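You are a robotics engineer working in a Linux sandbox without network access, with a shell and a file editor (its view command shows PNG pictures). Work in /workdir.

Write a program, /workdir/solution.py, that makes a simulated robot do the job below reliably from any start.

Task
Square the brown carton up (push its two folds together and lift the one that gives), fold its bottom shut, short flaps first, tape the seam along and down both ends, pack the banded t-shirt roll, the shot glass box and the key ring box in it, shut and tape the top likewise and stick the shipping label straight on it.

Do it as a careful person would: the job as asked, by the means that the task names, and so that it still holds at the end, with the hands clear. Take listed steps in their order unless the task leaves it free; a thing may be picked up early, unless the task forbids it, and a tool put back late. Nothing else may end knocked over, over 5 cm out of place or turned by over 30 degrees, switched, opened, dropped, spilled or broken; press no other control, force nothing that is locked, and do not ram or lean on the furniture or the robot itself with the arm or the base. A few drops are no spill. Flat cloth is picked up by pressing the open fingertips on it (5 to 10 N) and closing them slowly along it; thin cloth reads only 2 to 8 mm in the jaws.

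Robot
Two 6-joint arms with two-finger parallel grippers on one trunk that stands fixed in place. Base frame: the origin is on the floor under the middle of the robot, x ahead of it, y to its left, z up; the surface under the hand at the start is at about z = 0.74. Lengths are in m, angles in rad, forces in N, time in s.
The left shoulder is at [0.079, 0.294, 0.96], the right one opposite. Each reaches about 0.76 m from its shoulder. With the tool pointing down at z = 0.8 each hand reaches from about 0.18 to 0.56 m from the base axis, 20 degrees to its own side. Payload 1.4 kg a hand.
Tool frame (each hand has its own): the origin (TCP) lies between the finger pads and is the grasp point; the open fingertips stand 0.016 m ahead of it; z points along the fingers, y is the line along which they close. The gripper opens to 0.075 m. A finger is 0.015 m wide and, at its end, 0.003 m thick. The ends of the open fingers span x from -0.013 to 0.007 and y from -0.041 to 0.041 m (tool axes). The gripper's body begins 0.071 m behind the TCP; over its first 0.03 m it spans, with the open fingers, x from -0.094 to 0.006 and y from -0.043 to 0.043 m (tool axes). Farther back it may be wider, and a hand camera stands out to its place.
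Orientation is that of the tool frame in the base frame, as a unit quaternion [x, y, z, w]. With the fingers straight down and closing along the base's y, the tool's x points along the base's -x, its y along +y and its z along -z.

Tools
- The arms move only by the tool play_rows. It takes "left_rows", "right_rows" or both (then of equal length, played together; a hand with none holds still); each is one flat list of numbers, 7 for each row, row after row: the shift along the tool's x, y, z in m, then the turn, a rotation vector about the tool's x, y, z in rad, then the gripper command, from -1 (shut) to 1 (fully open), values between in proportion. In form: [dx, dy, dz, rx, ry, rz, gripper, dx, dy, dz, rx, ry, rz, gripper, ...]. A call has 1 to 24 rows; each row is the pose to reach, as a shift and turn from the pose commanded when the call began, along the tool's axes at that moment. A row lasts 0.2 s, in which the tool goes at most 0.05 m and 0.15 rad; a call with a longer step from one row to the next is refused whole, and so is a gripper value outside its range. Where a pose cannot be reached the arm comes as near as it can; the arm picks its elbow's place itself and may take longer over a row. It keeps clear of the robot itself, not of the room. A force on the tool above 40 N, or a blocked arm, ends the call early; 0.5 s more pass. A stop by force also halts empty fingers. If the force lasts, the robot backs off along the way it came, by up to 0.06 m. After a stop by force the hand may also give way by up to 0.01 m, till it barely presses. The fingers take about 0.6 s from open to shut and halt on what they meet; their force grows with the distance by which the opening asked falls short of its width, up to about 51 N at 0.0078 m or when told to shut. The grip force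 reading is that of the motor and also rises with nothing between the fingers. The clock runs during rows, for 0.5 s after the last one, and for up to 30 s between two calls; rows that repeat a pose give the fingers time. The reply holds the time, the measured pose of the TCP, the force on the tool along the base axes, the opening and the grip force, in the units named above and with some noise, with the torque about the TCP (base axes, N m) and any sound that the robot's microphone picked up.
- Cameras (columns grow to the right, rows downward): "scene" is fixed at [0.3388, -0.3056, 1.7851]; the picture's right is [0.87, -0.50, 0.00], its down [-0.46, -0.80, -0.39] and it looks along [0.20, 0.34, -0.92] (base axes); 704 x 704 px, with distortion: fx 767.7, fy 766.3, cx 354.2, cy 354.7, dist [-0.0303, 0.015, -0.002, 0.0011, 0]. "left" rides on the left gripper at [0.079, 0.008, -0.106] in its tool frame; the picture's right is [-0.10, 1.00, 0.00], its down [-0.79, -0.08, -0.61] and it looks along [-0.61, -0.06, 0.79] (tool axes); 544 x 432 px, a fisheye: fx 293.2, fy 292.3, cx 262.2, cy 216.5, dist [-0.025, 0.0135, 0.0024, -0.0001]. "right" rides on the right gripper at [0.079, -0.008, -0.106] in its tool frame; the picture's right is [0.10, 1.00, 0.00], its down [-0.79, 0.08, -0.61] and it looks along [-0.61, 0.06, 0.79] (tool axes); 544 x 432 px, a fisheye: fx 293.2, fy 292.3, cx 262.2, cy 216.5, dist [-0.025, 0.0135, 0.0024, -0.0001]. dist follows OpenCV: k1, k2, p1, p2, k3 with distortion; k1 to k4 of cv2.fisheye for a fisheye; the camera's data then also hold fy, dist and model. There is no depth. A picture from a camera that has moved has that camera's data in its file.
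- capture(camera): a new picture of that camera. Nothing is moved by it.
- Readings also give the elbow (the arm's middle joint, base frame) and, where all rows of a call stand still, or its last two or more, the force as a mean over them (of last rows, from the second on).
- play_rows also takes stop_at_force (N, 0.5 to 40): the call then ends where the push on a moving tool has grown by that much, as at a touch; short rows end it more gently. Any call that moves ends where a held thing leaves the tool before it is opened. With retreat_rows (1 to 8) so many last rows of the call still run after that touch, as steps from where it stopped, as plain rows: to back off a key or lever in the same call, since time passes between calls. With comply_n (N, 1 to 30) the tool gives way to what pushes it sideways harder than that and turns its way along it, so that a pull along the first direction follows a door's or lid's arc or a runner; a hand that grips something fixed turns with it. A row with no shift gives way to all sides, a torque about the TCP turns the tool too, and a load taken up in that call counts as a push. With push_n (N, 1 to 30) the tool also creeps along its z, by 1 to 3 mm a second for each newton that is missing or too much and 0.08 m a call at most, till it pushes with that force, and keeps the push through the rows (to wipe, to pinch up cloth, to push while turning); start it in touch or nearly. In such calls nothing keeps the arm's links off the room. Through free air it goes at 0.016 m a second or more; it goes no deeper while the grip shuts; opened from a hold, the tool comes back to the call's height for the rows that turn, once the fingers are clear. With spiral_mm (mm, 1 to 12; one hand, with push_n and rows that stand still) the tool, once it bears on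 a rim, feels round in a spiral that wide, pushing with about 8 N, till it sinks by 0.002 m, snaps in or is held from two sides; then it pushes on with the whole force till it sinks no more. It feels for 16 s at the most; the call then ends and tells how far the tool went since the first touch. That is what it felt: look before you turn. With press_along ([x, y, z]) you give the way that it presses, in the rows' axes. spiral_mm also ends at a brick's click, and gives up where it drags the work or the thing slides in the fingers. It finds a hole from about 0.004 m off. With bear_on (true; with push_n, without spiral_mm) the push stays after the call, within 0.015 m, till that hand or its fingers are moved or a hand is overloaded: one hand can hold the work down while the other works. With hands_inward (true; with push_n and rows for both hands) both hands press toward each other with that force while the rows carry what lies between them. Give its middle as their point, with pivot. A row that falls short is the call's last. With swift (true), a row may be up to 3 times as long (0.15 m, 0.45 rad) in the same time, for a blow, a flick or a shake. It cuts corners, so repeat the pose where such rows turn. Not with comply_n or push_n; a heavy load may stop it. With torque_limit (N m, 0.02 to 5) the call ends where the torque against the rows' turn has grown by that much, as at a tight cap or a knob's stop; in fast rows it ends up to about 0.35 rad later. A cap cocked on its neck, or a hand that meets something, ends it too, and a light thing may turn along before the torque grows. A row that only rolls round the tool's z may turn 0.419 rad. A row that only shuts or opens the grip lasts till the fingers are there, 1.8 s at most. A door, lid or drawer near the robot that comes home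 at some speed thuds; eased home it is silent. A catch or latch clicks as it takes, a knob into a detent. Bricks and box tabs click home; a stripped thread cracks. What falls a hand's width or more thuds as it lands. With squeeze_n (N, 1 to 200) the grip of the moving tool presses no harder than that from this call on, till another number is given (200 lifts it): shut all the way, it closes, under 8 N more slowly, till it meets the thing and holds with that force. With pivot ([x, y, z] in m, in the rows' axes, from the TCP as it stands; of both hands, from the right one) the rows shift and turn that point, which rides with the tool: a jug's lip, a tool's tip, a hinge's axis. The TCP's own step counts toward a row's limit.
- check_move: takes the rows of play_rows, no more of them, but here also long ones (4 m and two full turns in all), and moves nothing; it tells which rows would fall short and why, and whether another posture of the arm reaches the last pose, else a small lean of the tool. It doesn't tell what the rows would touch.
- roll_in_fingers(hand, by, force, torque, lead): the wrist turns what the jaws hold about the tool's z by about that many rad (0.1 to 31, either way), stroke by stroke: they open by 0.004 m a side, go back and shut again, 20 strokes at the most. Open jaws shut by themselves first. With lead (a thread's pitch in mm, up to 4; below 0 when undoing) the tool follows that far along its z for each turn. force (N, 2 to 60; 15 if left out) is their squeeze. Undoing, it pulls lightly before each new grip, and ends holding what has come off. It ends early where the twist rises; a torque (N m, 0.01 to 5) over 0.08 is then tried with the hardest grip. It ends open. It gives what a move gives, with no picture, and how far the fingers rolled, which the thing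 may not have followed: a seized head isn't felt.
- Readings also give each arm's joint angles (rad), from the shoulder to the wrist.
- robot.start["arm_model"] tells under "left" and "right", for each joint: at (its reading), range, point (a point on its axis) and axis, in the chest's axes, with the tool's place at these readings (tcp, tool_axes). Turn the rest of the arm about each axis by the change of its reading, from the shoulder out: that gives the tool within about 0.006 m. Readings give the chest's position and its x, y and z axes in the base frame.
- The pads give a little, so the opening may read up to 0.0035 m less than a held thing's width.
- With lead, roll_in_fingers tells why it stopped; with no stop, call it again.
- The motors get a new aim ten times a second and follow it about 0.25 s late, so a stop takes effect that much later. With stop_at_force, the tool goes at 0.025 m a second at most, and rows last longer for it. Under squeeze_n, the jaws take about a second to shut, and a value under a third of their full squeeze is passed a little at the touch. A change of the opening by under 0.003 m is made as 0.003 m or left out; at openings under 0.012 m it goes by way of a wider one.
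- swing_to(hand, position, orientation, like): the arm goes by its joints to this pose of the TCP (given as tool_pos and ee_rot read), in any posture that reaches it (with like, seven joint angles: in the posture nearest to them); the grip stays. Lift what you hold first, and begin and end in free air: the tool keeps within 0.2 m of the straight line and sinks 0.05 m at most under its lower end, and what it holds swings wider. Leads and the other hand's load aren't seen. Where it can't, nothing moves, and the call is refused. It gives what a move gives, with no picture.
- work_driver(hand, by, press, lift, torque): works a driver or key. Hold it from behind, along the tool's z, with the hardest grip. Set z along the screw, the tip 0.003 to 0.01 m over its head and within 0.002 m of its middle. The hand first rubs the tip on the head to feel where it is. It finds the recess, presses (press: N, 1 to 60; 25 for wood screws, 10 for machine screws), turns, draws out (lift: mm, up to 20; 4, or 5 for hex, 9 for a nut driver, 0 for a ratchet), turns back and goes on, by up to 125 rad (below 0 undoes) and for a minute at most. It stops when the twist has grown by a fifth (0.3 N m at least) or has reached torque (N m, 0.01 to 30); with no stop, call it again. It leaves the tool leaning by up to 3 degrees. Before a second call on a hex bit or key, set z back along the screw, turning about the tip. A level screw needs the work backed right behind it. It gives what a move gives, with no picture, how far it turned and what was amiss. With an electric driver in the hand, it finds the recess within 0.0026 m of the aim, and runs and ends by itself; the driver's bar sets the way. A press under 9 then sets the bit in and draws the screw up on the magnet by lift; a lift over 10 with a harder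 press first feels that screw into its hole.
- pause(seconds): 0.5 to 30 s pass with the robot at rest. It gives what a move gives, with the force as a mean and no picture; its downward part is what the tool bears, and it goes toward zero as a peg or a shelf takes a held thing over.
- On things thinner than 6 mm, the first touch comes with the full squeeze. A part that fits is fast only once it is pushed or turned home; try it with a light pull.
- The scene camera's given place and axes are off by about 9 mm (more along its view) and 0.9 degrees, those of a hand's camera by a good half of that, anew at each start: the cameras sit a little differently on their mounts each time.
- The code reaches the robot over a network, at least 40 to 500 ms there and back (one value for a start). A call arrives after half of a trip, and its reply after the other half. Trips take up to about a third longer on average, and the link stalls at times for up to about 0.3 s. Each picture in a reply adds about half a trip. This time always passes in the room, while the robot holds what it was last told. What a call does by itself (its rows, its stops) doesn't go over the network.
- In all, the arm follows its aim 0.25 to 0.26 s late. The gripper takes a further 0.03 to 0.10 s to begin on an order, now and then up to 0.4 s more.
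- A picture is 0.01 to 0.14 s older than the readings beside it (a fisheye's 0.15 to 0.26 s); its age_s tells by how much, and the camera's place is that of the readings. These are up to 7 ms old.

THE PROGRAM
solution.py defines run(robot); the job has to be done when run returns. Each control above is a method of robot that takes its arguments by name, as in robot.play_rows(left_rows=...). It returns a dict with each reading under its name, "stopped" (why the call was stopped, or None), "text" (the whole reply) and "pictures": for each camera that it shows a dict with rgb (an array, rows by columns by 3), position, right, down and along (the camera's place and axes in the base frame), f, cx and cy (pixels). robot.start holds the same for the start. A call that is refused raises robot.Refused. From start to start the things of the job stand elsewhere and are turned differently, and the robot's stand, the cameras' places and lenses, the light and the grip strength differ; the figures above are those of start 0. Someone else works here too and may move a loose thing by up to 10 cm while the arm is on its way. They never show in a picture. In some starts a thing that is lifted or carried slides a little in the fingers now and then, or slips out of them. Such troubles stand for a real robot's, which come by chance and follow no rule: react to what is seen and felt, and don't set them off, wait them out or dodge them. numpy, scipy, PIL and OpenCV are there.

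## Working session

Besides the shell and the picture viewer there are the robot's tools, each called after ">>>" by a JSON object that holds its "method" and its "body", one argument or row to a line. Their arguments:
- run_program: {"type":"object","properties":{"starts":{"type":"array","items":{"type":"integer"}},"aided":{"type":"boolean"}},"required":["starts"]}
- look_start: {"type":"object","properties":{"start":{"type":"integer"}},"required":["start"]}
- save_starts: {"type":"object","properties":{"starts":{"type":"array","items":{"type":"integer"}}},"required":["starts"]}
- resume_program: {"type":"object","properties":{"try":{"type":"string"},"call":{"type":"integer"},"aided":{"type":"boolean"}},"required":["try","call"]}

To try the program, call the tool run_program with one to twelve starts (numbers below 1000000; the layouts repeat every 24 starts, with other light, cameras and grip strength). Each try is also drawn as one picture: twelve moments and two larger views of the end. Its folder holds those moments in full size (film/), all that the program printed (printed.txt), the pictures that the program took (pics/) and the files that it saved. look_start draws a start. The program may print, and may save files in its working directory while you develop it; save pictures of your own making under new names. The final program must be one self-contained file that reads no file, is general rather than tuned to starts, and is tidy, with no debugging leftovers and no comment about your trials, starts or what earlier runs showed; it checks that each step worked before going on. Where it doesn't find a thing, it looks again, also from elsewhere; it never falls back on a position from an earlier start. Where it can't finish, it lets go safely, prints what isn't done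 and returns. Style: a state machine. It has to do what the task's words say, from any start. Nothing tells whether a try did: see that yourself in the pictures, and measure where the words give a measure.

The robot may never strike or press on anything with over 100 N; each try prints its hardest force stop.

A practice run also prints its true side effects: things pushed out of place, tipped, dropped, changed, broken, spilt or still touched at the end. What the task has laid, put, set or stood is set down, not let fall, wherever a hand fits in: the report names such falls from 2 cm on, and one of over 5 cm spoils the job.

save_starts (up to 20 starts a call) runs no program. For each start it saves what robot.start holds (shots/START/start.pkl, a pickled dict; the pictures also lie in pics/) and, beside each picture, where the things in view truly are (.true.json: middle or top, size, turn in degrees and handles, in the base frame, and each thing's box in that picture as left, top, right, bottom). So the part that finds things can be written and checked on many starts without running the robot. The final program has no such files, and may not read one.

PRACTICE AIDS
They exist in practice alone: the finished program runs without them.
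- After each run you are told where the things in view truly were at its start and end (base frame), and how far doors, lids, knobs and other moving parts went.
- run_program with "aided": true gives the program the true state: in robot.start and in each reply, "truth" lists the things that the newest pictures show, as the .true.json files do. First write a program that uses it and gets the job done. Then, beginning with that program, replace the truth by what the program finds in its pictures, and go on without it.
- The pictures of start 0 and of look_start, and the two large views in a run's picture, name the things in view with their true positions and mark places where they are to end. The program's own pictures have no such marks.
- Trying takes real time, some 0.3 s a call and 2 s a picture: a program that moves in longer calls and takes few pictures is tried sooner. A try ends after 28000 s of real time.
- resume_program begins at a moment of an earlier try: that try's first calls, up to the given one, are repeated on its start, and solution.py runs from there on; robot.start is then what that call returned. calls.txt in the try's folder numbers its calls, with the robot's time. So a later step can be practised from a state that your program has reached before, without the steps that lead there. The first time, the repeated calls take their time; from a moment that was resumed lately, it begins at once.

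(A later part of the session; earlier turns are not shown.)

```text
truly, at the start (base frame, m): banded t-shirt roll middle [0.338, 0.311, 0.76], turned 33.0 degrees; brown carton inside top [0.448, 0.053, 0.818], turned 162.0 degrees; shot glass box middle [0.274, -0.146, 0.762], turned -15.0 degrees; key ring box middle [0.526, -0.222, 0.753], turned 140.0 degrees; shipping label middle [0.653, -0.15, 0.815], turned -78.0 degrees; brown carton back bottom flap middle [0.319, 0.143, 0.751], turned to 0.0 degrees (shut 90.0, open 0.0); silicone wrap middle [0.422, -0.398, 0.772], turned -90.0 degrees; brown carton back wall middle [0.291, 0.058, 0.751], turned to 178.0 degrees (shut 90.0, open 0.0); silicone wrap middle [0.422, -0.315, 0.772], turned -90.0 degrees; brown carton back top flap middle [0.263, -0.026, 0.751], turned to 0.0 degrees (shut 90.0, open 0.0); brown carton front bottom flap middle [0.462, 0.095, 0.742], turned to 0.0 degrees (shut 90.0, open 0.0); brown carton right top flap middle [0.236, -0.013, 0.744], turned to -0.0 degrees (shut 90.0, open 0.0); brown carton left bottom flap middle [0.489, 0.082, 0.748], turned to 0.0 degrees (shut 90.0, open 0.0); silicone wrap middle [0.505, -0.398, 0.772], turned -90.0 degrees; oven rack middle [0.482, -0.54, 0.799], turned -90.0 degrees; white shot glass middle [0.417, -0.676, 0.78], turned -90.0 degrees
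truly, at the end (base frame, m): brown carton middle [0.406, 0.081, 0.866], turned -158.0 degrees; banded t-shirt roll middle [0.3, 0.32, 0.76], turned 1.0 degrees; shot glass box middle [0.281, -0.319, 0.762], turned 0.0 degrees; key ring box middle [0.285, -0.42, 0.753], turned 120.0 degrees; shipping label middle [0.653, -0.15, 0.815], turned -78.0 degrees; brown carton back bottom flap middle [0.453, -0.034, 0.941], turned to 51.5 degrees (shut 90.0, open 0.0); brown carton front bottom flap middle [0.418, 0.053, 0.941], turned to 51.6 degrees (shut 90.0, open 0.0); brown carton right bottom flap middle [0.372, -0.016, 0.915], turned to 87.2 degrees (shut 90.0, open 0.0); brown carton back wall middle [0.464, -0.061, 0.866], turned to 90.2 degrees (shut 90.0, open 0.0); brown carton right wall middle [0.336, -0.031, 0.866], turned to 89.8 degrees (shut 90.0, open 0.0); brown carton back top flap middle [0.464, -0.061, 0.778], turned to 0.7 degrees (shut 90.0, open 0.0); brown carton right top flap middle [0.336, -0.03, 0.782], turned to 0.0 degrees (shut 90.0, open 0.0); label feeder middle [0.679, -0.144, 0.777], turned -78.0 degrees; red tape gun middle [0.492, 0.379, 0.769], turned 70.0 degrees; silicone wrap middle [0.422, -0.315, 0.772], turned -90.0 degrees; silicone wrap middle [0.505, -0.315, 0.772], turned -90.0 degrees
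truly, parts that move: brown carton back bottom flap turns from 90 (shut) to 0 (open) degrees: 0 at the start, -7.2 to 90.3 on the way, 51.5 at the end; brown carton back wall turns from 90 (shut) to 0 (open) degrees: 178 at the start, 45 to 178 on the way, 90.2 at the end; brown carton back top flap turns from 90 (shut) to 0 (open) degrees: 0 at the start, -0.9 to 3.8 on the way, 0.7 at the end; brown carton front bottom flap turns from 90 (shut) to 0 (open) degrees: 0 at the start, -6.9 to 90.3 on the way, 51.6 at the end; brown carton right top flap turns from 90 (shut) to 0 (open) degrees: -0 at the start, -0.1 to -0 on the way, 0 at the end; brown carton left bottom flap turns from 90 (shut) to 0 (open) degrees: 0 at the start, -2.1 to 95.3 on the way, 87.2 at the end; brown carton right bottom flap turns from 90 (shut) to 0 (open) degrees: -0 at the start, -0.4 to 92.5 on the way, 87.2 at the end; brown carton right wall turns from 90 (shut) to 0 (open) degrees: 2 at the start, 2 to 135 on the way, 89.8 at the end
park: the t-shirt roll is not in the jaws
place_flat: the flat carton does not follow the fingers
shut_long: a long flap is not down
shut_long: a long flap is not down
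shut_long: a long flap is not down
shut_long: a long flap is not down
Not done: fold and tape the bottom; pack the goods; fold and tape the top; put the tape gun back; stick the label on

start 19: the program ran to its end; ended at 1106 s after 531 calls; force stops 0; side effects: none; picture: runs/103_start19/film.png
truly, at the start (base frame, m): banded t-shirt roll middle [0.439, 0.286, 0.76], turned 1.0 degrees; brown carton inside top [0.314, 0.09, 0.818], turned -116.0 degrees; shot glass box middle [0.415, -0.228, 0.762], turned -164.0 degrees; key ring box middle [0.59, -0.007, 0.753], turned -12.0 degrees; shipping label middle [0.599, -0.257, 0.815], turned -106.0 degrees; brown carton back top flap middle [0.368, -0.104, 0.751], turned to 0.0 degrees (shut 90.0, open 0.0); brown carton left bottom flap middle [0.291, 0.134, 0.748], turned to 0.0 degrees (shut 90.0, open 0.0); brown carton left wall middle [0.367, 0.097, 0.748], turned to 2.0 degrees (shut 90.0, open 0.0); brown carton back wall middle [0.288, -0.065, 0.751], turned to 178.0 degrees (shut 90.0, open 0.0); brown carton front bottom flap middle [0.274, 0.109, 0.742], turned to 0.0 degrees (shut 90.0, open 0.0); brown carton left top flap middle [0.443, 0.06, 0.748], turned to 0.0 degrees (shut 90.0, open 0.0); silicone wrap middle [0.422, -0.365, 0.772], turned -90.0 degrees; brown carton front top flap middle [0.433, 0.031, 0.742], turned to 0.0 degrees (shut 90.0, open 0.0); brown carton back bottom flap middle [0.208, -0.026, 0.751], turned to 0.0 degrees (shut 90.0, open 0.0); silicone wrap middle [0.505, -0.365, 0.772], turned -90.0 degrees; label feeder middle [0.624, -0.265, 0.777], turned -106.0 degrees
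truly, at the end (base frame, m): brown carton middle [0.391, 0.085, 0.792], turned 25.0 degrees; shipping label middle [0.414, 0.036, 0.845], turned -65.0 degrees; folded printed t-shirt middle [0.338, 0.516, 0.792], turned -90.0 degrees; silicone wrap middle [0.422, -0.365, 0.772], turned -90.0 degrees; silicone wrap middle [0.422, -0.448, 0.772], turned -90.0 degrees; folded printed t-shirt middle [0.344, 0.51, 0.771], turned -89.0 degrees; folded printed t-shirt middle [0.347, 0.514, 0.75], turned -91.0 degrees; silicone wrap middle [0.505, -0.365, 0.772], turned -90.0 degrees; silicone wrap middle [0.505, -0.448, 0.772], turned -90.0 degrees; oven rack middle [0.482, -0.59, 0.799], turned -90.0 degrees; brown carton front top flap middle [0.408, 0.051, 0.843], turned to 90.2 degrees (shut 90.0, open 0.0); brown carton left top flap middle [0.362, -0.013, 0.839], turned to 89.9 degrees (shut 90.0, open 0.0); brown carton left wall middle [0.328, -0.03, 0.792], turned to 89.6 degrees (shut 90.0, open 0.0); brown carton right top flap middle [0.487, 0.045, 0.839], turned to 89.9 degrees (shut 90.0, open 0.0); white shot glass middle [0.417, -0.726, 0.78], turned -90.0 degrees; label feeder middle [0.624, -0.264, 0.777], turned -106.0 degrees
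truly, parts that move: brown carton back top flap turns from 90 (shut) to 0 (open) degrees: 0 at the start, -4.3 to 90.3 on the way, 90.1 at the end; brown carton left bottom flap turns from 90 (shut) to 0 (open) degrees: 0 at the start, -1.8 to 102.2 on the way, 89.7 at the end; brown carton left wall turns from 90 (shut) to 0 (open) degrees: 2 at the start, 2 to 135 on the way, 89.6 at the end; brown carton back wall turns from 90 (shut) to 0 (open) degrees: 178 at the start, 45 to 178 on the way, 90.4 at the end; brown carton front bottom flap turns from 90 (shut) to 0 (open) degrees: 0 at the start, -7.3 to 90.3 on the way, 90 at the end; brown carton left top flap turns from 90 (shut) to 0 (open) degrees: 0 at the start, 0 to 90 on the way, 89.9 at the end; brown carton front top flap turns from 90 (shut) to 0 (open) degrees: 0 at the start, -1.1 to 90.3 on the way, 90.2 at the end; brown carton back bottom flap turns from 90 (shut) to 0 (open) degrees: 0 at the start, -18.2 to 90.3 on the way, 90 at the end

start 20: the program ran to its end; ended at 1049 s after 511 calls; force stops 0; side effects: none; picture: runs/103_start20/film.png
truly, at the start (base frame, m): banded t-shirt roll middle [0.249, 0.261, 0.76], turned -138.0 degrees; brown carton inside top [0.456, 0.095, 0.818], turned -91.0 degrees; shot glass box middle [0.407, -0.25, 0.762], turned -49.0 degrees; key ring box middle [0.284, -0.082, 0.753], turned -60.0 degrees; shipping label middle [0.61, -0.245, 0.815], turned -63.0 degrees; brown carton back bottom flap middle [0.41, -0.054, 0.751], turned to 0.0 degrees (shut 90.0, open 0.0); brown carton left bottom flap middle [0.416, 0.126, 0.748], turned to 0.0 degrees (shut 90.0, open 0.0); brown carton front bottom flap middle [0.412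, 0.096, 0.742], turned to 0.0 degrees (shut 90.0, open 0.0); brown carton back wall middle [0.499, -0.055, 0.751], turned to 178.0 degrees (shut 90.0, open 0.0); brown carton left wall middle [0.501, 0.125, 0.748], turned to 2.0 degrees (shut 90.0, open 0.0); brown carton back top flap middle [0.588, -0.056, 0.751], turned to 0.0 degrees (shut 90.0, open 0.0); silicone wrap middle [0.422, -0.365, 0.772], turned -90.0 degrees; brown carton left top flap middle [0.586, 0.124, 0.748], turned to 0.0 degrees (shut 90.0, open 0.0); brown carton front top flap middle [0.589, 0.094, 0.742], turned to 0.0 degrees (shut 90.0, open 0.0); silicone wrap middle [0.505, -0.365, 0.772], turned -90.0 degrees; label feeder middle [0.633, -0.234, 0.777], turned -63.0 degrees
truly, at the end (base frame, m): brown carton middle [0.398, 0.081, 0.792], turned 24.0 degrees; shipping label middle [0.422, 0.035, 0.845], turned -66.0 degrees; folded printed t-shirt middle [0.338, 0.516, 0.792], turned -90.0 degrees; silicone wrap middle [0.422, -0.365, 0.772], turned -90.0 degrees; folded printed t-shirt middle [0.344, 0.51, 0.771], turned -89.0 degrees; silicone wrap middle [0.422, -0.448, 0.772], turned -90.0 degrees; folded printed t-shirt middle [0.347, 0.514, 0.75], turned -91.0 degrees; silicone wrap middle [0.505, -0.365, 0.772], turned -90.0 degrees; silicone wrap middle [0.505, -0.448, 0.772], turned -90.0 degrees; oven rack middle [0.482, -0.59, 0.799], turned -90.0 degrees; brown carton front top flap middle [0.414, 0.046, 0.843], turned to 90.2 degrees (shut 90.0, open 0.0); brown carton left top flap middle [0.367, -0.017, 0.839], turned to 89.9 degrees (shut 90.0, open 0.0); brown carton left wall middle [0.332, -0.033, 0.792], turned to 89.6 degrees (shut 90.0, open 0.0); white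 shot glass middle [0.417, -0.726, 0.78], turned -90.0 degrees; brown carton back wall middle [0.462, -0.059, 0.792], turned to 90.4 degrees (shut 90.0, open 0.0); brown carton back top flap middle [0.446, -0.025, 0.843], turned to 90.1 degrees (shut 90.0, open 0.0)
truly, parts that move: brown carton back bottom flap turns from 90 (shut) to 0 (open) degrees: 0 at the start, -6.9 to 90.3 on the way, 90 at the end; brown carton left bottom flap turns from 90 (shut) to 0 (open) degrees: 0 at the start, -1.8 to 94 on the way, 89.7 at the end; brown carton front bottom flap turns from 90 (shut) to 0 (open) degrees: 0 at the start, -7.1 to 90.3 on the way, 90 at the end; brown carton back wall turns from 90 (shut) to 0 (open) degrees: 178 at the start, 45 to 178 on the way, 90.4 at the end; brown carton left wall turns from 90 (shut) to 0 (open) degrees: 2 at the start, 2 to 135 on the way, 89.6 at the end; brown carton back top flap turns from 90 (shut) to 0 (open) degrees: 0 at the start, -1.6 to 90.3 on the way, 90.1 at the end; brown carton left top flap turns from 90 (shut) to 0 (open) degrees: 0 at the start, 0 to 93.1 on the way, 89.9 at the end; brown carton front top flap turns from 90 (shut) to 0 (open) degrees: 0 at the start, -0.4 to 90.3 on the way, 90.2 at the end

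start 21: the program ran to its end; ended at 1503 s after 621 calls; force stops 0; side effects: none; picture: runs/103_start21/film.png
truly, at the start (base frame, m): brown carton middle [0.49, 0.123, 0.742], turned -69.0 degrees; banded t-shirt roll middle [0.304, 0.324, 0.76], turned -118.0 degrees; brown carton inside top [0.449, 0.107, 0.818], turned -69.0 degrees; shot glass box middle [0.379, -0.121, 0.762], turned 1.0 degrees; key ring box middle [0.526, -0.218, 0.753], turned 67.0 degrees; shipping label middle [0.65, -0.19, 0.815], turned -94.0 degrees; brown carton left bottom flap middle [0.4, 0.121, 0.748], turned to 0.0 degrees (shut 90.0, open 0.0); brown carton front bottom flap middle [0.407, 0.091, 0.742], turned to 0.0 degrees (shut 90.0, open 0.0); brown carton left wall middle [0.48, 0.151, 0.748], turned to 2.0 degrees (shut 90.0, open 0.0); silicone wrap middle [0.472, -0.398, 0.772], turned -90.0 degrees; silicone wrap middle [0.472, -0.315, 0.772], turned -90.0 degrees; brown carton left top flap middle [0.559, 0.181, 0.748], turned to 0.0 degrees (shut 90.0, open 0.0); brown carton front top flap middle [0.573, 0.154, 0.742], turned to 0.0 degrees (shut 90.0, open 0.0); silicone wrap middle [0.555, -0.398, 0.772], turned -90.0 degrees; oven rack middle [0.532, -0.54, 0.799], turned -90.0 degrees; white shot glass middle [0.467, -0.676, 0.78], turned -90.0 degrees
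truly, at the end (base frame, m): brown carton middle [0.399, 0.085, 0.792], turned 24.0 degrees; shipping label middle [0.42, 0.037, 0.845], turned -66.0 degrees; silicone wrap middle [0.472, -0.398, 0.772], turned -90.0 degrees; silicone wrap middle [0.472, -0.315, 0.772], turned -90.0 degrees; folded printed t-shirt middle [0.388, 0.566, 0.792], turned -90.0 degrees; folded printed t-shirt middle [0.394, 0.56, 0.771], turned -89.0 degrees; folded printed t-shirt middle [0.397, 0.564, 0.75], turned -91.0 degrees; silicone wrap middle [0.555, -0.398, 0.772], turned -90.0 degrees; silicone wrap middle [0.555, -0.315, 0.772], turned -90.0 degrees; oven rack middle [0.532, -0.54, 0.799], turned -90.0 degrees; brown carton front top flap middle [0.415, 0.05, 0.843], turned to 90.2 degrees (shut 90.0, open 0.0); white shot glass middle [0.467, -0.676, 0.78], turned -90.0 degrees; brown carton left top flap middle [0.368, -0.013, 0.839], turned to 89.9 degrees (shut 90.0, open 0.0); brown carton left wall middle [0.333, -0.028, 0.792], turned to 89.3 degrees (shut 90.0, open 0.0); brown carton back wall middle [0.463, -0.055, 0.792], turned to 90.7 degrees (shut 90.0, open 0.0); brown carton back top flap middle [0.447, -0.02, 0.843], turned to 90.1 degrees (shut 90.0, open 0.0)
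truly, parts that move: brown carton left bottom flap turns from 90 (shut) to 0 (open) degrees: 0 at the start, -2.6 to 101.1 on the way, 89.7 at the end; brown carton front bottom flap turns from 90 (shut) to 0 (open) degrees: 0 at the start, -5.8 to 90.3 on the way, 90 at the end; brown carton left wall turns from 90 (shut) to 0 (open) degrees: 2 at the start, 2 to 135 on the way, 89.3 at the end; brown carton left top flap turns from 90 (shut) to 0 (open) degrees: 0 at the start, 0 to 91.1 on the way, 89.9 at the end; brown carton front top flap turns from 90 (shut) to 0 (open) degrees: 0 at the start, -0.3 to 90.3 on the way, 90.2 at the end; brown carton back bottom flap turns from 90 (shut) to 0 (open) degrees: 0 at the start, -14.6 to 90.3 on the way, 90 at the end; brown carton right bottom flap turns from 90 (shut) to 0 (open) degrees: -0 at the start, -0.1 to 90.8 on the way, 89.7 at the end; brown carton back wall turns from 90 (shut) to 0 (open) degrees: 178 at the start, 45 to 178 on the way, 90.7 at the end
place_flat: the flat carton does not follow the fingers

start 23: the program ran to its end; ended at 326 s after 180 calls; force stops 0; side effects: none; picture: runs/103_start23/film.png
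truly, at the start (base frame, m): banded t-shirt roll middle [0.37, 0.351, 0.76], turned 17.0 degrees; brown carton inside top [0.495, 0.154, 0.818], turned -105.0 degrees; shot glass box middle [0.292, -0.109, 0.762], turned -66.0 degrees; key ring box middle [0.47, -0.163, 0.753], turned -14.0 degrees; shipping label middle [0.599, -0.224, 0.815], turned -92.0 degrees; silicone wrap middle [0.422, -0.398, 0.772], turned -90.0 degrees; silicone wrap middle [0.422, -0.315, 0.772], turned -90.0 degrees; silicone wrap middle [0.505, -0.398, 0.772], turned -90.0 degrees; brown carton front bottom flap middle [0.453, 0.165, 0.742], turned to 0.0 degrees (shut 90.0, open 0.0); oven rack middle [0.482, -0.54, 0.799], turned -90.0 degrees; brown carton left bottom flap middle [0.464, 0.194, 0.748], turned to 0.0 degrees (shut 90.0, open 0.0); brown carton back bottom flap middle [0.414, 0.02, 0.751], turned to 0.0 degrees (shut 90.0, open 0.0); silicone wrap middle [0.505, -0.315, 0.772], turned -90.0 degrees; white shot glass middle [0.417, -0.676, 0.78], turned -90.0 degrees; brown carton right bottom flap middle [0.411, -0.01, 0.744], turned to -0.0 degrees (shut 90.0, open 0.0); brown carton left wall middle [0.546, 0.172, 0.748], turned to 2.0 degrees (shut 90.0, open 0.0)
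truly, at the end (base frame, m): banded t-shirt roll middle [0.37, 0.351, 0.76], turned 17.0 degrees; brown carton inside top [0.495, 0.154, 0.818], turned -105.0 degrees; shot glass box middle [0.292, -0.109, 0.762], turned -66.0 degrees; key ring box middle [0.47, -0.163, 0.753], turned -14.0 degrees; shipping label middle [0.599, -0.224, 0.815], turned -92.0 degrees; folded printed t-shirt middle [0.338, 0.566, 0.792], turned -90.0 degrees; silicone wrap middle [0.422, -0.398, 0.772], turned -90.0 degrees; folded printed t-shirt middle [0.344, 0.56, 0.771], turned -89.0 degrees; silicone wrap middle [0.422, -0.315, 0.772], turned -90.0 degrees; folded printed t-shirt middle [0.347, 0.564, 0.75], turned -91.0 degrees; silicone wrap middle [0.505, -0.398, 0.772], turned -90.0 degrees; silicone wrap middle [0.505, -0.315, 0.772], turned -90.0 degrees; brown carton left bottom flap middle [0.464, 0.194, 0.748], turned to 0.0 degrees (shut 90.0, open 0.0); oven rack middle [0.482, -0.54, 0.799], turned -90.0 degrees; brown carton front bottom flap middle [0.453, 0.165, 0.742], turned to 0.0 degrees (shut 90.0, open 0.0); white shot glass middle [0.417, -0.676, 0.78], turned -90.0 degrees
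truly, parts that move: brown carton front bottom flap turns from 90 (shut) to 0 (open) degrees: 0 at the start, 0 to 0 on the way, 0 at the end; brown carton left bottom flap turns from 90 (shut) to 0 (open) degrees: 0 at the start, 0 to 0 on the way, 0 at the end; brown carton back bottom flap turns from 90 (shut) to 0 (open) degrees: 0 at the start, 0 to 0 on the way, 0 at the end; brown carton right bottom flap turns from 90 (shut) to 0 (open) degrees: -0 at the start, -0 to -0 on the way, -0 at the end; brown carton left wall turns from 90 (shut) to 0 (open) degrees: 2 at the start, 2 to 2 on the way, 2 at the end; brown carton back wall turns from 90 (shut) to 0 (open) degrees: 178 at the start, 178 to 178 on the way, 178 at the end; brown carton right wall turns from 90 (shut) to 0 (open) degrees: 2 at the start, 2 to 2 on the way, 2 at the end; brown carton right top flap turns from 90 (shut) to 0 (open) degrees: -0 at the start, -0 to -0 on the way, -0 at the end
survey: the tape gun is not to be seen
survey: the tape gun is not to be seen
survey: the tape gun is not to be seen
survey: the tape gun is not to be seen
Not done: square the carton up; fold and tape the bottom; pack the goods; fold and tape the top; put the tape gun back; stick the label on

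start 2: the program ran to its end; ended at 524 s after 269 calls; force stops 0; side effects: none; picture: runs/103_start2/film.png
truly, at the start (base frame, m): banded t-shirt roll middle [0.31, 0.284, 0.76], turned -67.0 degrees; brown carton inside top [0.416, 0.046, 0.818], turned -74.0 degrees; shot glass box middle [0.509, -0.247, 0.762], turned 134.0 degrees; key ring box middle [0.267, -0.152, 0.753], turned 75.0 degrees; shipping label middle [0.649, -0.244, 0.815], turned -104.0 degrees; brown carton left bottom flap middle [0.369, 0.064, 0.748], turned to 0.0 degrees (shut 90.0, open 0.0); silicone wrap middle [0.422, -0.448, 0.772], turned -90.0 degrees; brown carton front bottom flap middle [0.374, 0.034, 0.742], turned to 0.0 degrees (shut 90.0, open 0.0); brown carton left wall middle [0.45, 0.088, 0.748], turned to 2.0 degrees (shut 90.0, open 0.0); oven rack middle [0.482, -0.59, 0.799], turned -90.0 degrees; white shot glass middle [0.417, -0.726, 0.78], turned -90.0 degrees; silicone wrap middle [0.422, -0.365, 0.772], turned -90.0 degrees; silicone wrap middle [0.505, -0.448, 0.772], turned -90.0 degrees; brown carton left top flap middle [0.532, 0.112, 0.748], turned to 0.0 degrees (shut 90.0, open 0.0); brown carton front top flap middle [0.544, 0.084, 0.742], turned to 0.0 degrees (shut 90.0, open 0.0); silicone wrap middle [0.505, -0.365, 0.772], turned -90.0 degrees
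truly, at the end (base frame, m): brown carton middle [0.363, 0.039, 0.866], turned -86.0 degrees; banded t-shirt roll middle [0.305, 0.319, 0.76], turned 0.0 degrees; brown carton inside top [0.439, 0.044, 0.911], turned -86.0 degrees; shot glass box middle [0.282, -0.318, 0.762], turned 120.0 degrees; key ring box middle [0.303, -0.439, 0.753], turned -60.0 degrees; shipping label middle [0.649, -0.244, 0.815], turned -104.0 degrees; brown carton left bottom flap middle [0.434, 0.111, 0.915], turned to 87.2 degrees (shut 90.0, open 0.0); brown carton left wall middle [0.433, 0.149, 0.866], turned to 88.5 degrees (shut 90.0, open 0.0); brown carton front bottom flap middle [0.384, 0.041, 0.948], turned to 35.0 degrees (shut 90.0, open 0.0); silicone wrap middle [0.422, -0.365, 0.772], turned -90.0 degrees; brown carton right wall middle [0.446, -0.064, 0.866], turned to 88.5 degrees (shut 90.0, open 0.0); silicone wrap middle [0.422, -0.448, 0.772], turned -90.0 degrees; brown carton right bottom flap middle [0.445, -0.026, 0.918], turned to 83.3 degrees (shut 90.0, open 0.0); brown carton back bottom flap middle [0.519, 0.046, 0.955], turned to -4.0 degrees (shut 90.0, open 0.0); folded printed t-shirt middle [0.338, 0.516, 0.792], turned -90.0 degrees; silicone wrap middle [0.505, -0.365, 0.772], turned -90.0 degrees
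truly, parts that move: brown carton left bottom flap turns from 90 (shut) to 0 (open) degrees: 0 at the start, -1.8 to 103.4 on the way, 87.2 at the end; brown carton front bottom flap turns from 90 (shut) to 0 (open) degrees: 0 at the start, -7 to 70 on the way, 35 at the end; brown carton left wall turns from 90 (shut) to 0 (open) degrees: 2 at the start, 2 to 135 on the way, 88.5 at the end; brown carton left top flap turns from 90 (shut) to 0 (open) degrees: 0 at the start, 0 to 0 on the way, 0 at the end; brown carton front top flap turns from 90 (shut) to 0 (open) degrees: 0 at the start, 0 to 1.6 on the way, 0.5 at the end; brown carton back bottom flap turns from 90 (shut) to 0 (open) degrees: 0 at the start, -16.6 to 0.8 on the way, -4 at the end; brown carton right bottom flap turns from 90 (shut) to 0 (open) degrees: -0 at the start, -0 to 94.8 on the way, 83.3 at the end; brown carton back wall turns from 90 (shut) to 0 (open) degrees: 178 at the start, 45 to 178 on the way, 91.3 at the end
shut_long: the right hand cannot reach the flap
shut_long: the right hand cannot reach the flap
shut_long: the right hand cannot reach the flap
shut_long: the right hand cannot reach the flap
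Not done: fold and tape the bottom; pack the goods; fold and tape the top; put the tape gun back; stick the label on

start 5: the program ran to its end; ended at 1335 s after 559 calls; force stops 0; side effects: none; picture: runs/103_start5/film.png
truly, at the start (base frame, m): banded t-shirt roll middle [0.305, 0.055, 0.76], turned -91.0 degrees; brown carton inside top [0.43, 0.189, 0.818], turned -86.0 degrees; shot glass box middle [0.469, -0.14, 0.762], turned -164.0 degrees; key ring box middle [0.297, -0.179, 0.753], turned -123.0 degrees; shipping label middle [0.622, -0.125, 0.815], turned -90.0 degrees; silicone wrap middle [0.422, -0.348, 0.772], turned -90.0 degrees; brown carton left bottom flap middle [0.387, 0.216, 0.748], turned to 0.0 degrees (shut 90.0, open 0.0); silicone wrap middle [0.422, -0.265, 0.772], turned -90.0 degrees; brown carton front bottom flap middle [0.385, 0.185, 0.742], turned to 0.0 degrees (shut 90.0, open 0.0); white shot glass middle [0.417, -0.626, 0.78], turned -90.0 degrees; oven rack middle [0.482, -0.49, 0.799], turned -90.0 degrees; silicone wrap middle [0.505, -0.348, 0.772], turned -90.0 degrees; brown carton left wall middle [0.472, 0.222, 0.748], turned to 2.0 degrees (shut 90.0, open 0.0); silicone wrap middle [0.505, -0.265, 0.772], turned -90.0 degrees; brown carton back bottom flap middle [0.397, 0.036, 0.751], turned to 0.0 degrees (shut 90.0, open 0.0); brown carton left top flap middle [0.556, 0.229, 0.748], turned to 0.0 degrees (shut 90.0, open 0.0)
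truly, at the end (base frame, m): brown carton middle [0.395, 0.08, 0.792], turned 25.0 degrees; shipping label middle [0.423, 0.032, 0.845], turned -63.0 degrees; silicone wrap middle [0.422, -0.348, 0.772], turned -90.0 degrees; silicone wrap middle [0.422, -0.265, 0.772], turned -90.0 degrees; silicone wrap middle [0.505, -0.348, 0.772], turned -90.0 degrees; folded printed t-shirt middle [0.338, 0.616, 0.792], turned -90.0 degrees; folded printed t-shirt middle [0.344, 0.61, 0.771], turned -89.0 degrees; oven rack middle [0.482, -0.49, 0.799], turned -90.0 degrees; silicone wrap middle [0.505, -0.265, 0.772], turned -90.0 degrees; folded printed t-shirt middle [0.347, 0.614, 0.75], turned -91.0 degrees; white shot glass middle [0.417, -0.626, 0.78], turned -90.0 degrees; brown carton front top flap middle [0.411, 0.045, 0.843], turned to 90.2 degrees (shut 90.0, open 0.0); brown carton left top flap middle [0.365, -0.018, 0.839], turned to 89.9 degrees (shut 90.0, open 0.0); brown carton left wall middle [0.33, -0.035, 0.792], turned to 89.6 degrees (shut 90.0, open 0.0); red tape gun middle [0.617, 0.377, 0.769], turned 1.0 degrees; brown carton back top flap middle [0.444, -0.025, 0.843], turned to 90.1 degrees (shut 90.0, open 0.0)
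truly, parts that move: brown carton left bottom flap turns from 90 (shut) to 0 (open) degrees: 0 at the start, -1.5 to 94.2 on the way, 89.7 at the end; brown carton front bottom flap turns from 90 (shut) to 0 (open) degrees: 0 at the start, -5.4 to 90.3 on the way, 90 at the end; brown carton left wall turns from 90 (shut) to 0 (open) degrees: 2 at the start, 2 to 135 on the way, 89.6 at the end; brown carton back bottom flap turns from 90 (shut) to 0 (open) degrees: 0 at the start, -6.5 to 90.3 on the way, 89.9 at the end; brown carton left top flap turns from 90 (shut) to 0 (open) degrees: 0 at the start, 0 to 92.5 on the way, 89.9 at the end; brown carton right bottom flap turns from 90 (shut) to 0 (open) degrees: -0 at the start, -0.1 to 93.8 on the way, 89.7 at the end; brown carton back wall turns from 90 (shut) to 0 (open) degrees: 178 at the start, 45 to 178 on the way, 90.4 at the end; brown carton right wall turns from 90 (shut) to 0 (open) degrees: 2 at the start, 2 to 135 on the way, 89.6 at the end
pack: stopped in row 3 (left hand): the held thing left the tool; the commanded pose is now the measured one

start 7: the program ran to its end; ended at 1084 s after 505 calls; force stops 0; side effects: none; picture: runs/103_start7/film.png
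truly, at the start (base frame, m): banded t-shirt roll middle [0.28, 0.068, 0.76], turned 82.0 degrees; brown carton inside top [0.467, 0.06, 0.818], turned -90.0 degrees; shot glass box middle [0.346, -0.31, 0.762], turned -91.0 degrees; key ring box middle [0.303, -0.128, 0.753], turned -100.0 degrees; shipping label middle [0.492, -0.28, 0.815], turned -103.0 degrees; brown carton left bottom flap middle [0.426, 0.09, 0.748], turned to 0.0 degrees (shut 90.0, open 0.0); brown carton front bottom flap middle [0.422, 0.06, 0.742], turned to 0.0 degrees (shut 90.0, open 0.0); brown carton back bottom flap middle [0.422, -0.09, 0.751], turned to 0.0 degrees (shut 90.0, open 0.0); brown carton left wall middle [0.511, 0.09, 0.748], turned to 2.0 degrees (shut 90.0, open 0.0); label feeder middle [0.517, -0.286, 0.777], turned -103.0 degrees; brown carton back wall middle [0.511, -0.09, 0.751], turned to 178.0 degrees (shut 90.0, open 0.0); silicone wrap middle [0.422, -0.415, 0.772], turned -90.0 degrees; red tape gun middle [0.557, 0.26, 0.769], turned 4.0 degrees; brown carton left top flap middle [0.596, 0.089, 0.748], turned to 0.0 degrees (shut 90.0, open 0.0); folded printed t-shirt middle [0.338, 0.466, 0.792], turned -90.0 degrees; brown carton front top flap middle [0.6, 0.059, 0.742], turned to 0.0 degrees (shut 90.0, open 0.0)
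truly, at the end (base frame, m): brown carton middle [0.394, 0.086, 0.792], turned 24.0 degrees; shipping label middle [0.415, 0.038, 0.845], turned -65.0 degrees; folded printed t-shirt middle [0.338, 0.466, 0.792], turned -90.0 degrees; folded printed t-shirt middle [0.344, 0.46, 0.771], turned -89.0 degrees; folded printed t-shirt middle [0.347, 0.464, 0.75], turned -91.0 degrees; silicone wrap middle [0.422, -0.415, 0.772], turned -90.0 degrees; silicone wrap middle [0.422, -0.498, 0.772], turned -90.0 degrees; silicone wrap middle [0.505, -0.415, 0.772], turned -90.0 degrees; silicone wrap middle [0.505, -0.498, 0.772], turned -90.0 degrees; label feeder middle [0.518, -0.286, 0.777], turned -104.0 degrees; brown carton front top flap middle [0.41, 0.051, 0.843], turned to 90.2 degrees (shut 90.0, open 0.0); red tape gun middle [0.556, 0.258, 0.769], turned 4.0 degrees; oven rack middle [0.482, -0.64, 0.799], turned -90.0 degrees; brown carton left top flap middle [0.364, -0.012, 0.839], turned to 89.9 degrees (shut 90.0, open 0.0); brown carton left wall middle [0.329, -0.028, 0.792], turned to 89.4 degrees (shut 90.0, open 0.0); brown carton right top flap middle [0.489, 0.045, 0.839], turned to 89.9 degrees (shut 90.0, open 0.0)
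truly, parts that move: brown carton left bottom flap turns from 90 (shut) to 0 (open) degrees: 0 at the start, -2.5 to 99.9 on the way, 89.7 at the end; brown carton front bottom flap turns from 90 (shut) to 0 (open) degrees: 0 at the start, -7 to 90.3 on the way, 90 at the end; brown carton back bottom flap turns from 90 (shut) to 0 (open) degrees: 0 at the start, -12.9 to 90.3 on the way, 90 at the end; brown carton left wall turns from 90 (shut) to 0 (open) degrees: 2 at the start, 2 to 135 on the way, 89.4 at the end; brown carton back wall turns from 90 (shut) to 0 (open) degrees: 178 at the start, 45 to 178 on the way, 90.6 at the end; brown carton left top flap turns from 90 (shut) to 0 (open) degrees: 0 at the start, 0 to 92.2 on the way, 89.9 at the end; brown carton front top flap turns from 90 (shut) to 0 (open) degrees: 0 at the start, -0.4 to 90.3 on the way, 90.2 at the end; brown carton back top flap turns from 90 (shut) to 0 (open) degrees: 0 at the start, -3.3 to 90.3 on the way, 90.1 at the end

start 1: the program ran to its end; ended at 1131 s after 530 calls; force stops 0; side effects: none; picture: runs/103_start1/film.png
truly, at the start (base frame, m): banded t-shirt roll middle [0.426, 0.372, 0.76], turned 81.0 degrees; brown carton inside top [0.511, 0.166, 0.818], turned -107.0 degrees; shot glass box middle [0.591, -0.168, 0.762], turned -99.0 degrees; key ring box middle [0.406, -0.133, 0.753], turned -25.0 degrees; shipping label middle [0.681, -0.152, 0.815], turned -90.0 degrees; white shot glass middle [0.467, -0.626, 0.78], turned -90.0 degrees; silicone wrap middle [0.472, -0.348, 0.772], turned -90.0 degrees; oven rack middle [0.532, -0.49, 0.799], turned -90.0 degrees; brown carton left bottom flap middle [0.481, 0.207, 0.748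], turned to 0.0 degrees (shut 90.0, open 0.0); silicone wrap middle [0.555, -0.348, 0.772], turned -90.0 degrees; brown carton front bottom flap middle [0.468, 0.179, 0.742], turned to 0.0 degrees (shut 90.0, open 0.0); silicone wrap middle [0.472, -0.265, 0.772], turned -90.0 degrees; brown carton back bottom flap middle [0.424, 0.036, 0.751], turned to 0.0 degrees (shut 90.0, open 0.0); white shot glass middle [0.613, -0.626, 0.78], turned -90.0 degrees; silicone wrap middle [0.555, -0.265, 0.772], turned -90.0 degrees; brown carton left wall middle [0.562, 0.182, 0.748], turned to 2.0 degrees (shut 90.0, open 0.0)
truly, at the end (base frame, m): brown carton middle [0.391, 0.08, 0.792], turned 25.0 degrees; shipping label middle [0.415, 0.03, 0.845], turned -65.0 degrees; silicone wrap middle [0.472, -0.348, 0.772], turned -90.0 degrees; silicone wrap middle [0.472, -0.265, 0.772], turned -90.0 degrees; folded printed t-shirt middle [0.388, 0.616, 0.792], turned -90.0 degrees; folded printed t-shirt middle [0.394, 0.61, 0.771], turned -89.0 degrees; silicone wrap middle [0.555, -0.348, 0.772], turned -90.0 degrees; folded printed t-shirt middle [0.397, 0.615, 0.75], turned -91.0 degrees; oven rack middle [0.532, -0.49, 0.799], turned -90.0 degrees; white shot glass middle [0.467, -0.626, 0.78], turned -90.0 degrees; silicone wrap middle [0.555, -0.265, 0.772], turned -90.0 degrees; brown carton front top flap middle [0.407, 0.046, 0.843], turned to 90.2 degrees (shut 90.0, open 0.0); brown carton left top flap middle [0.361, -0.018, 0.839], turned to 89.9 degrees (shut 90.0, open 0.0); brown carton left wall middle [0.327, -0.034, 0.792], turned to 89.7 degrees (shut 90.0, open 0.0); brown carton back wall middle [0.456, -0.059, 0.792], turned to 90.3 degrees (shut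 90.0, open 0.0); brown carton back top flap middle [0.44, -0.024, 0.843], turned to 90.1 degrees (shut 90.0, open 0.0)
truly, parts that move: brown carton left bottom flap turns from 90 (shut) to 0 (open) degrees: 0 at the start, -1.8 to 95.7 on the way, 89.7 at the end; brown carton front bottom flap turns from 90 (shut) to 0 (open) degrees: 0 at the start, -7.8 to 90.3 on the way, 90 at the end; brown carton back bottom flap turns from 90 (shut) to 0 (open) degrees: 0 at the start, -6.3 to 90 on the way, 89.9 at the end; brown carton left wall turns from 90 (shut) to 0 (open) degrees: 2 at the start, 2 to 135 on the way, 89.7 at the end; brown carton right bottom flap turns from 90 (shut) to 0 (open) degrees: -0 at the start, -0.5 to 93.4 on the way, 89.7 at the end; brown carton right wall turns from 90 (shut) to 0 (open) degrees: 2 at the start, 2 to 135 on the way, 89.7 at the end; brown carton back wall turns from 90 (shut) to 0 (open) degrees: 178 at the start, 45 to 178 on the way, 90.3 at the end; brown carton right top flap turns from 90 (shut) to 0 (open) degrees: -0 at the start, -0 to 94.6 on the way, 89.9 at the end
```

```bash
cd /workdir; grep -n "find_held_shut\|TROUBLE\|===" runs/103_start18/log.txt | tail -40; echo; grep -v ">> " runs/103_start23/log.txt | tail -40
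```

```text
20:** TROUBLE park #65 the t-shirt roll is not in the jaws ['park:1651', 'pick_up:1295']
51:** TROUBLE place_flat #167 the flat carton does not follow the fingers ['place_flat:1718']
112:  #358 scene find_held_shut c [0.433 0.018 0.865] yaw 20.7 up 1.00 shear 0 flaps [90. 60. 90. 90.] | off [ 0.6  0.8 -1.3] -0.2 shear -1 flaps [  0. -30.   0.  -0.] (0.2s)
113:** TROUBLE shut_long #358 a long flap is not down ['shut_long:1984']
121:  #378 scene find_held_shut c [0.435 0.015 0.865] yaw 21.2 up 1.00 shear 0 flaps [90. 60. 90. 90.] | off [ 0.6  1.  -1.3] -0.3 shear -1 flaps [  0. -30.   0.  -0.] (0.2s)
122:** TROUBLE shut_long #378 a long flap is not down ['shut_long:1984']
130:  #398 scene find_held_shut c [0.436 0.014 0.865] yaw 21.4 up 1.00 shear 0 flaps [90. 60. 90. 90.] | off [ 0.3  0.7 -1.3] -0.1 shear -0 flaps [  0. -30.   0.  -0.] (0.3s)
131:** TROUBLE shut_long #398 a long flap is not down ['shut_long:1984']
139:  #418 scene find_held_shut c [0.437 0.01  0.865] yaw 21.9 up 1.00 shear 0 flaps [90. 60. 90. 90.] | off [ 0.9  1.2 -1.3] -0.1 shear -0 flaps [  0. -30.   0.  -0.] (0.2s)
140:** TROUBLE shut_long #418 a long flap is not down ['shut_long:1984']

  #101 left find_thing tape gun None (0.4s)
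  #105 right find_thing tape gun None (0.7s)
  #107 right find_thing tape gun None (0.9s)
  #109 right find_thing tape gun None (0.8s)
** TROUBLE survey #110 the tape gun is not to be seen ['survey:1620', 'search:1261']
== survey #116 t=212
  #119 scene find_flat c [0.518 0.071 0.746] yaw 76.0 up 0.00 shear 88 flaps [0. 0. 0. 0.] (1.8s)
  #119 scene find_thing t-shirt roll [0.369 0.353 0.74 ] yaw 16.2 | off [-1.1  1.8  0. ] -0.8 (0.6s)
  #119 scene find_thing shot glass box [ 0.29  -0.109  0.74 ] yaw -66.5 | off [-1.8 -0.3  0. ] -0.5 (0.6s)
  #119 scene find_thing key ring box [ 0.467 -0.164  0.74 ] yaw -15.0 | off [-2.6 -0.8  0. ] -1.0 (1.0s)
  #119 scene find_thing tape gun None (0.6s)
  #120 scene find_thing tape gun None (0.6s)
  #123 scene find_thing tape gun None (0.6s)
  #125 left find_thing tape gun None (0.3s)
  #127 left find_thing tape gun None (0.4s)
  #129 left find_thing tape gun None (0.5s)
  #131 left find_thing tape gun None (0.4s)
  #133 left find_thing tape gun None (0.4s)
  #137 right find_thing tape gun None (0.8s)
  #139 right find_thing tape gun None (1.0s)
  #141 right find_thing tape gun None (0.6s)
** TROUBLE survey #142 the tape gun is not to be seen ['survey:1620', 'search:1261']
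== survey #148 t=268
  #151 scene find_flat c [0.518 0.072 0.746] yaw 75.8 up 0.00 shear 88 flaps [0. 0. 0. 0.] (2.6s)
  #151 scene find_thing t-shirt roll [0.369 0.353 0.74 ] yaw 16.2 | off [-1.1  1.8  0. ] -0.8 (0.7s)
  #151 scene find_thing shot glass box [ 0.29  -0.109  0.74 ] yaw -66.5 | off [-1.8 -0.3  0. ] -0.5 (0.6s)
  #151 scene find_thing key ring box [ 0.467 -0.164  0.74 ] yaw -15.0 | off [-2.6 -0.8  0. ] -1.0 (1.1s)
  #151 scene find_thing tape gun None (0.7s)
  #152 scene find_thing tape gun None (0.7s)
  #155 scene find_thing tape gun None (0.7s)
  #157 left find_thing tape gun None (0.4s)
  #159 left find_thing tape gun None (0.4s)
  #161 left find_thing tape gun None (0.5s)
  #163 left find_thing tape gun None (0.4s)
  #165 left find_thing tape gun None (0.5s)
  #169 right find_thing tape gun None (0.8s)
  #171 right find_thing tape gun None (0.8s)
  #173 right find_thing tape gun None (0.8s)
** TROUBLE survey #174 the tape gun is not to be seen ['survey:1620', 'search:1261']
== END survey #180 t=326
```

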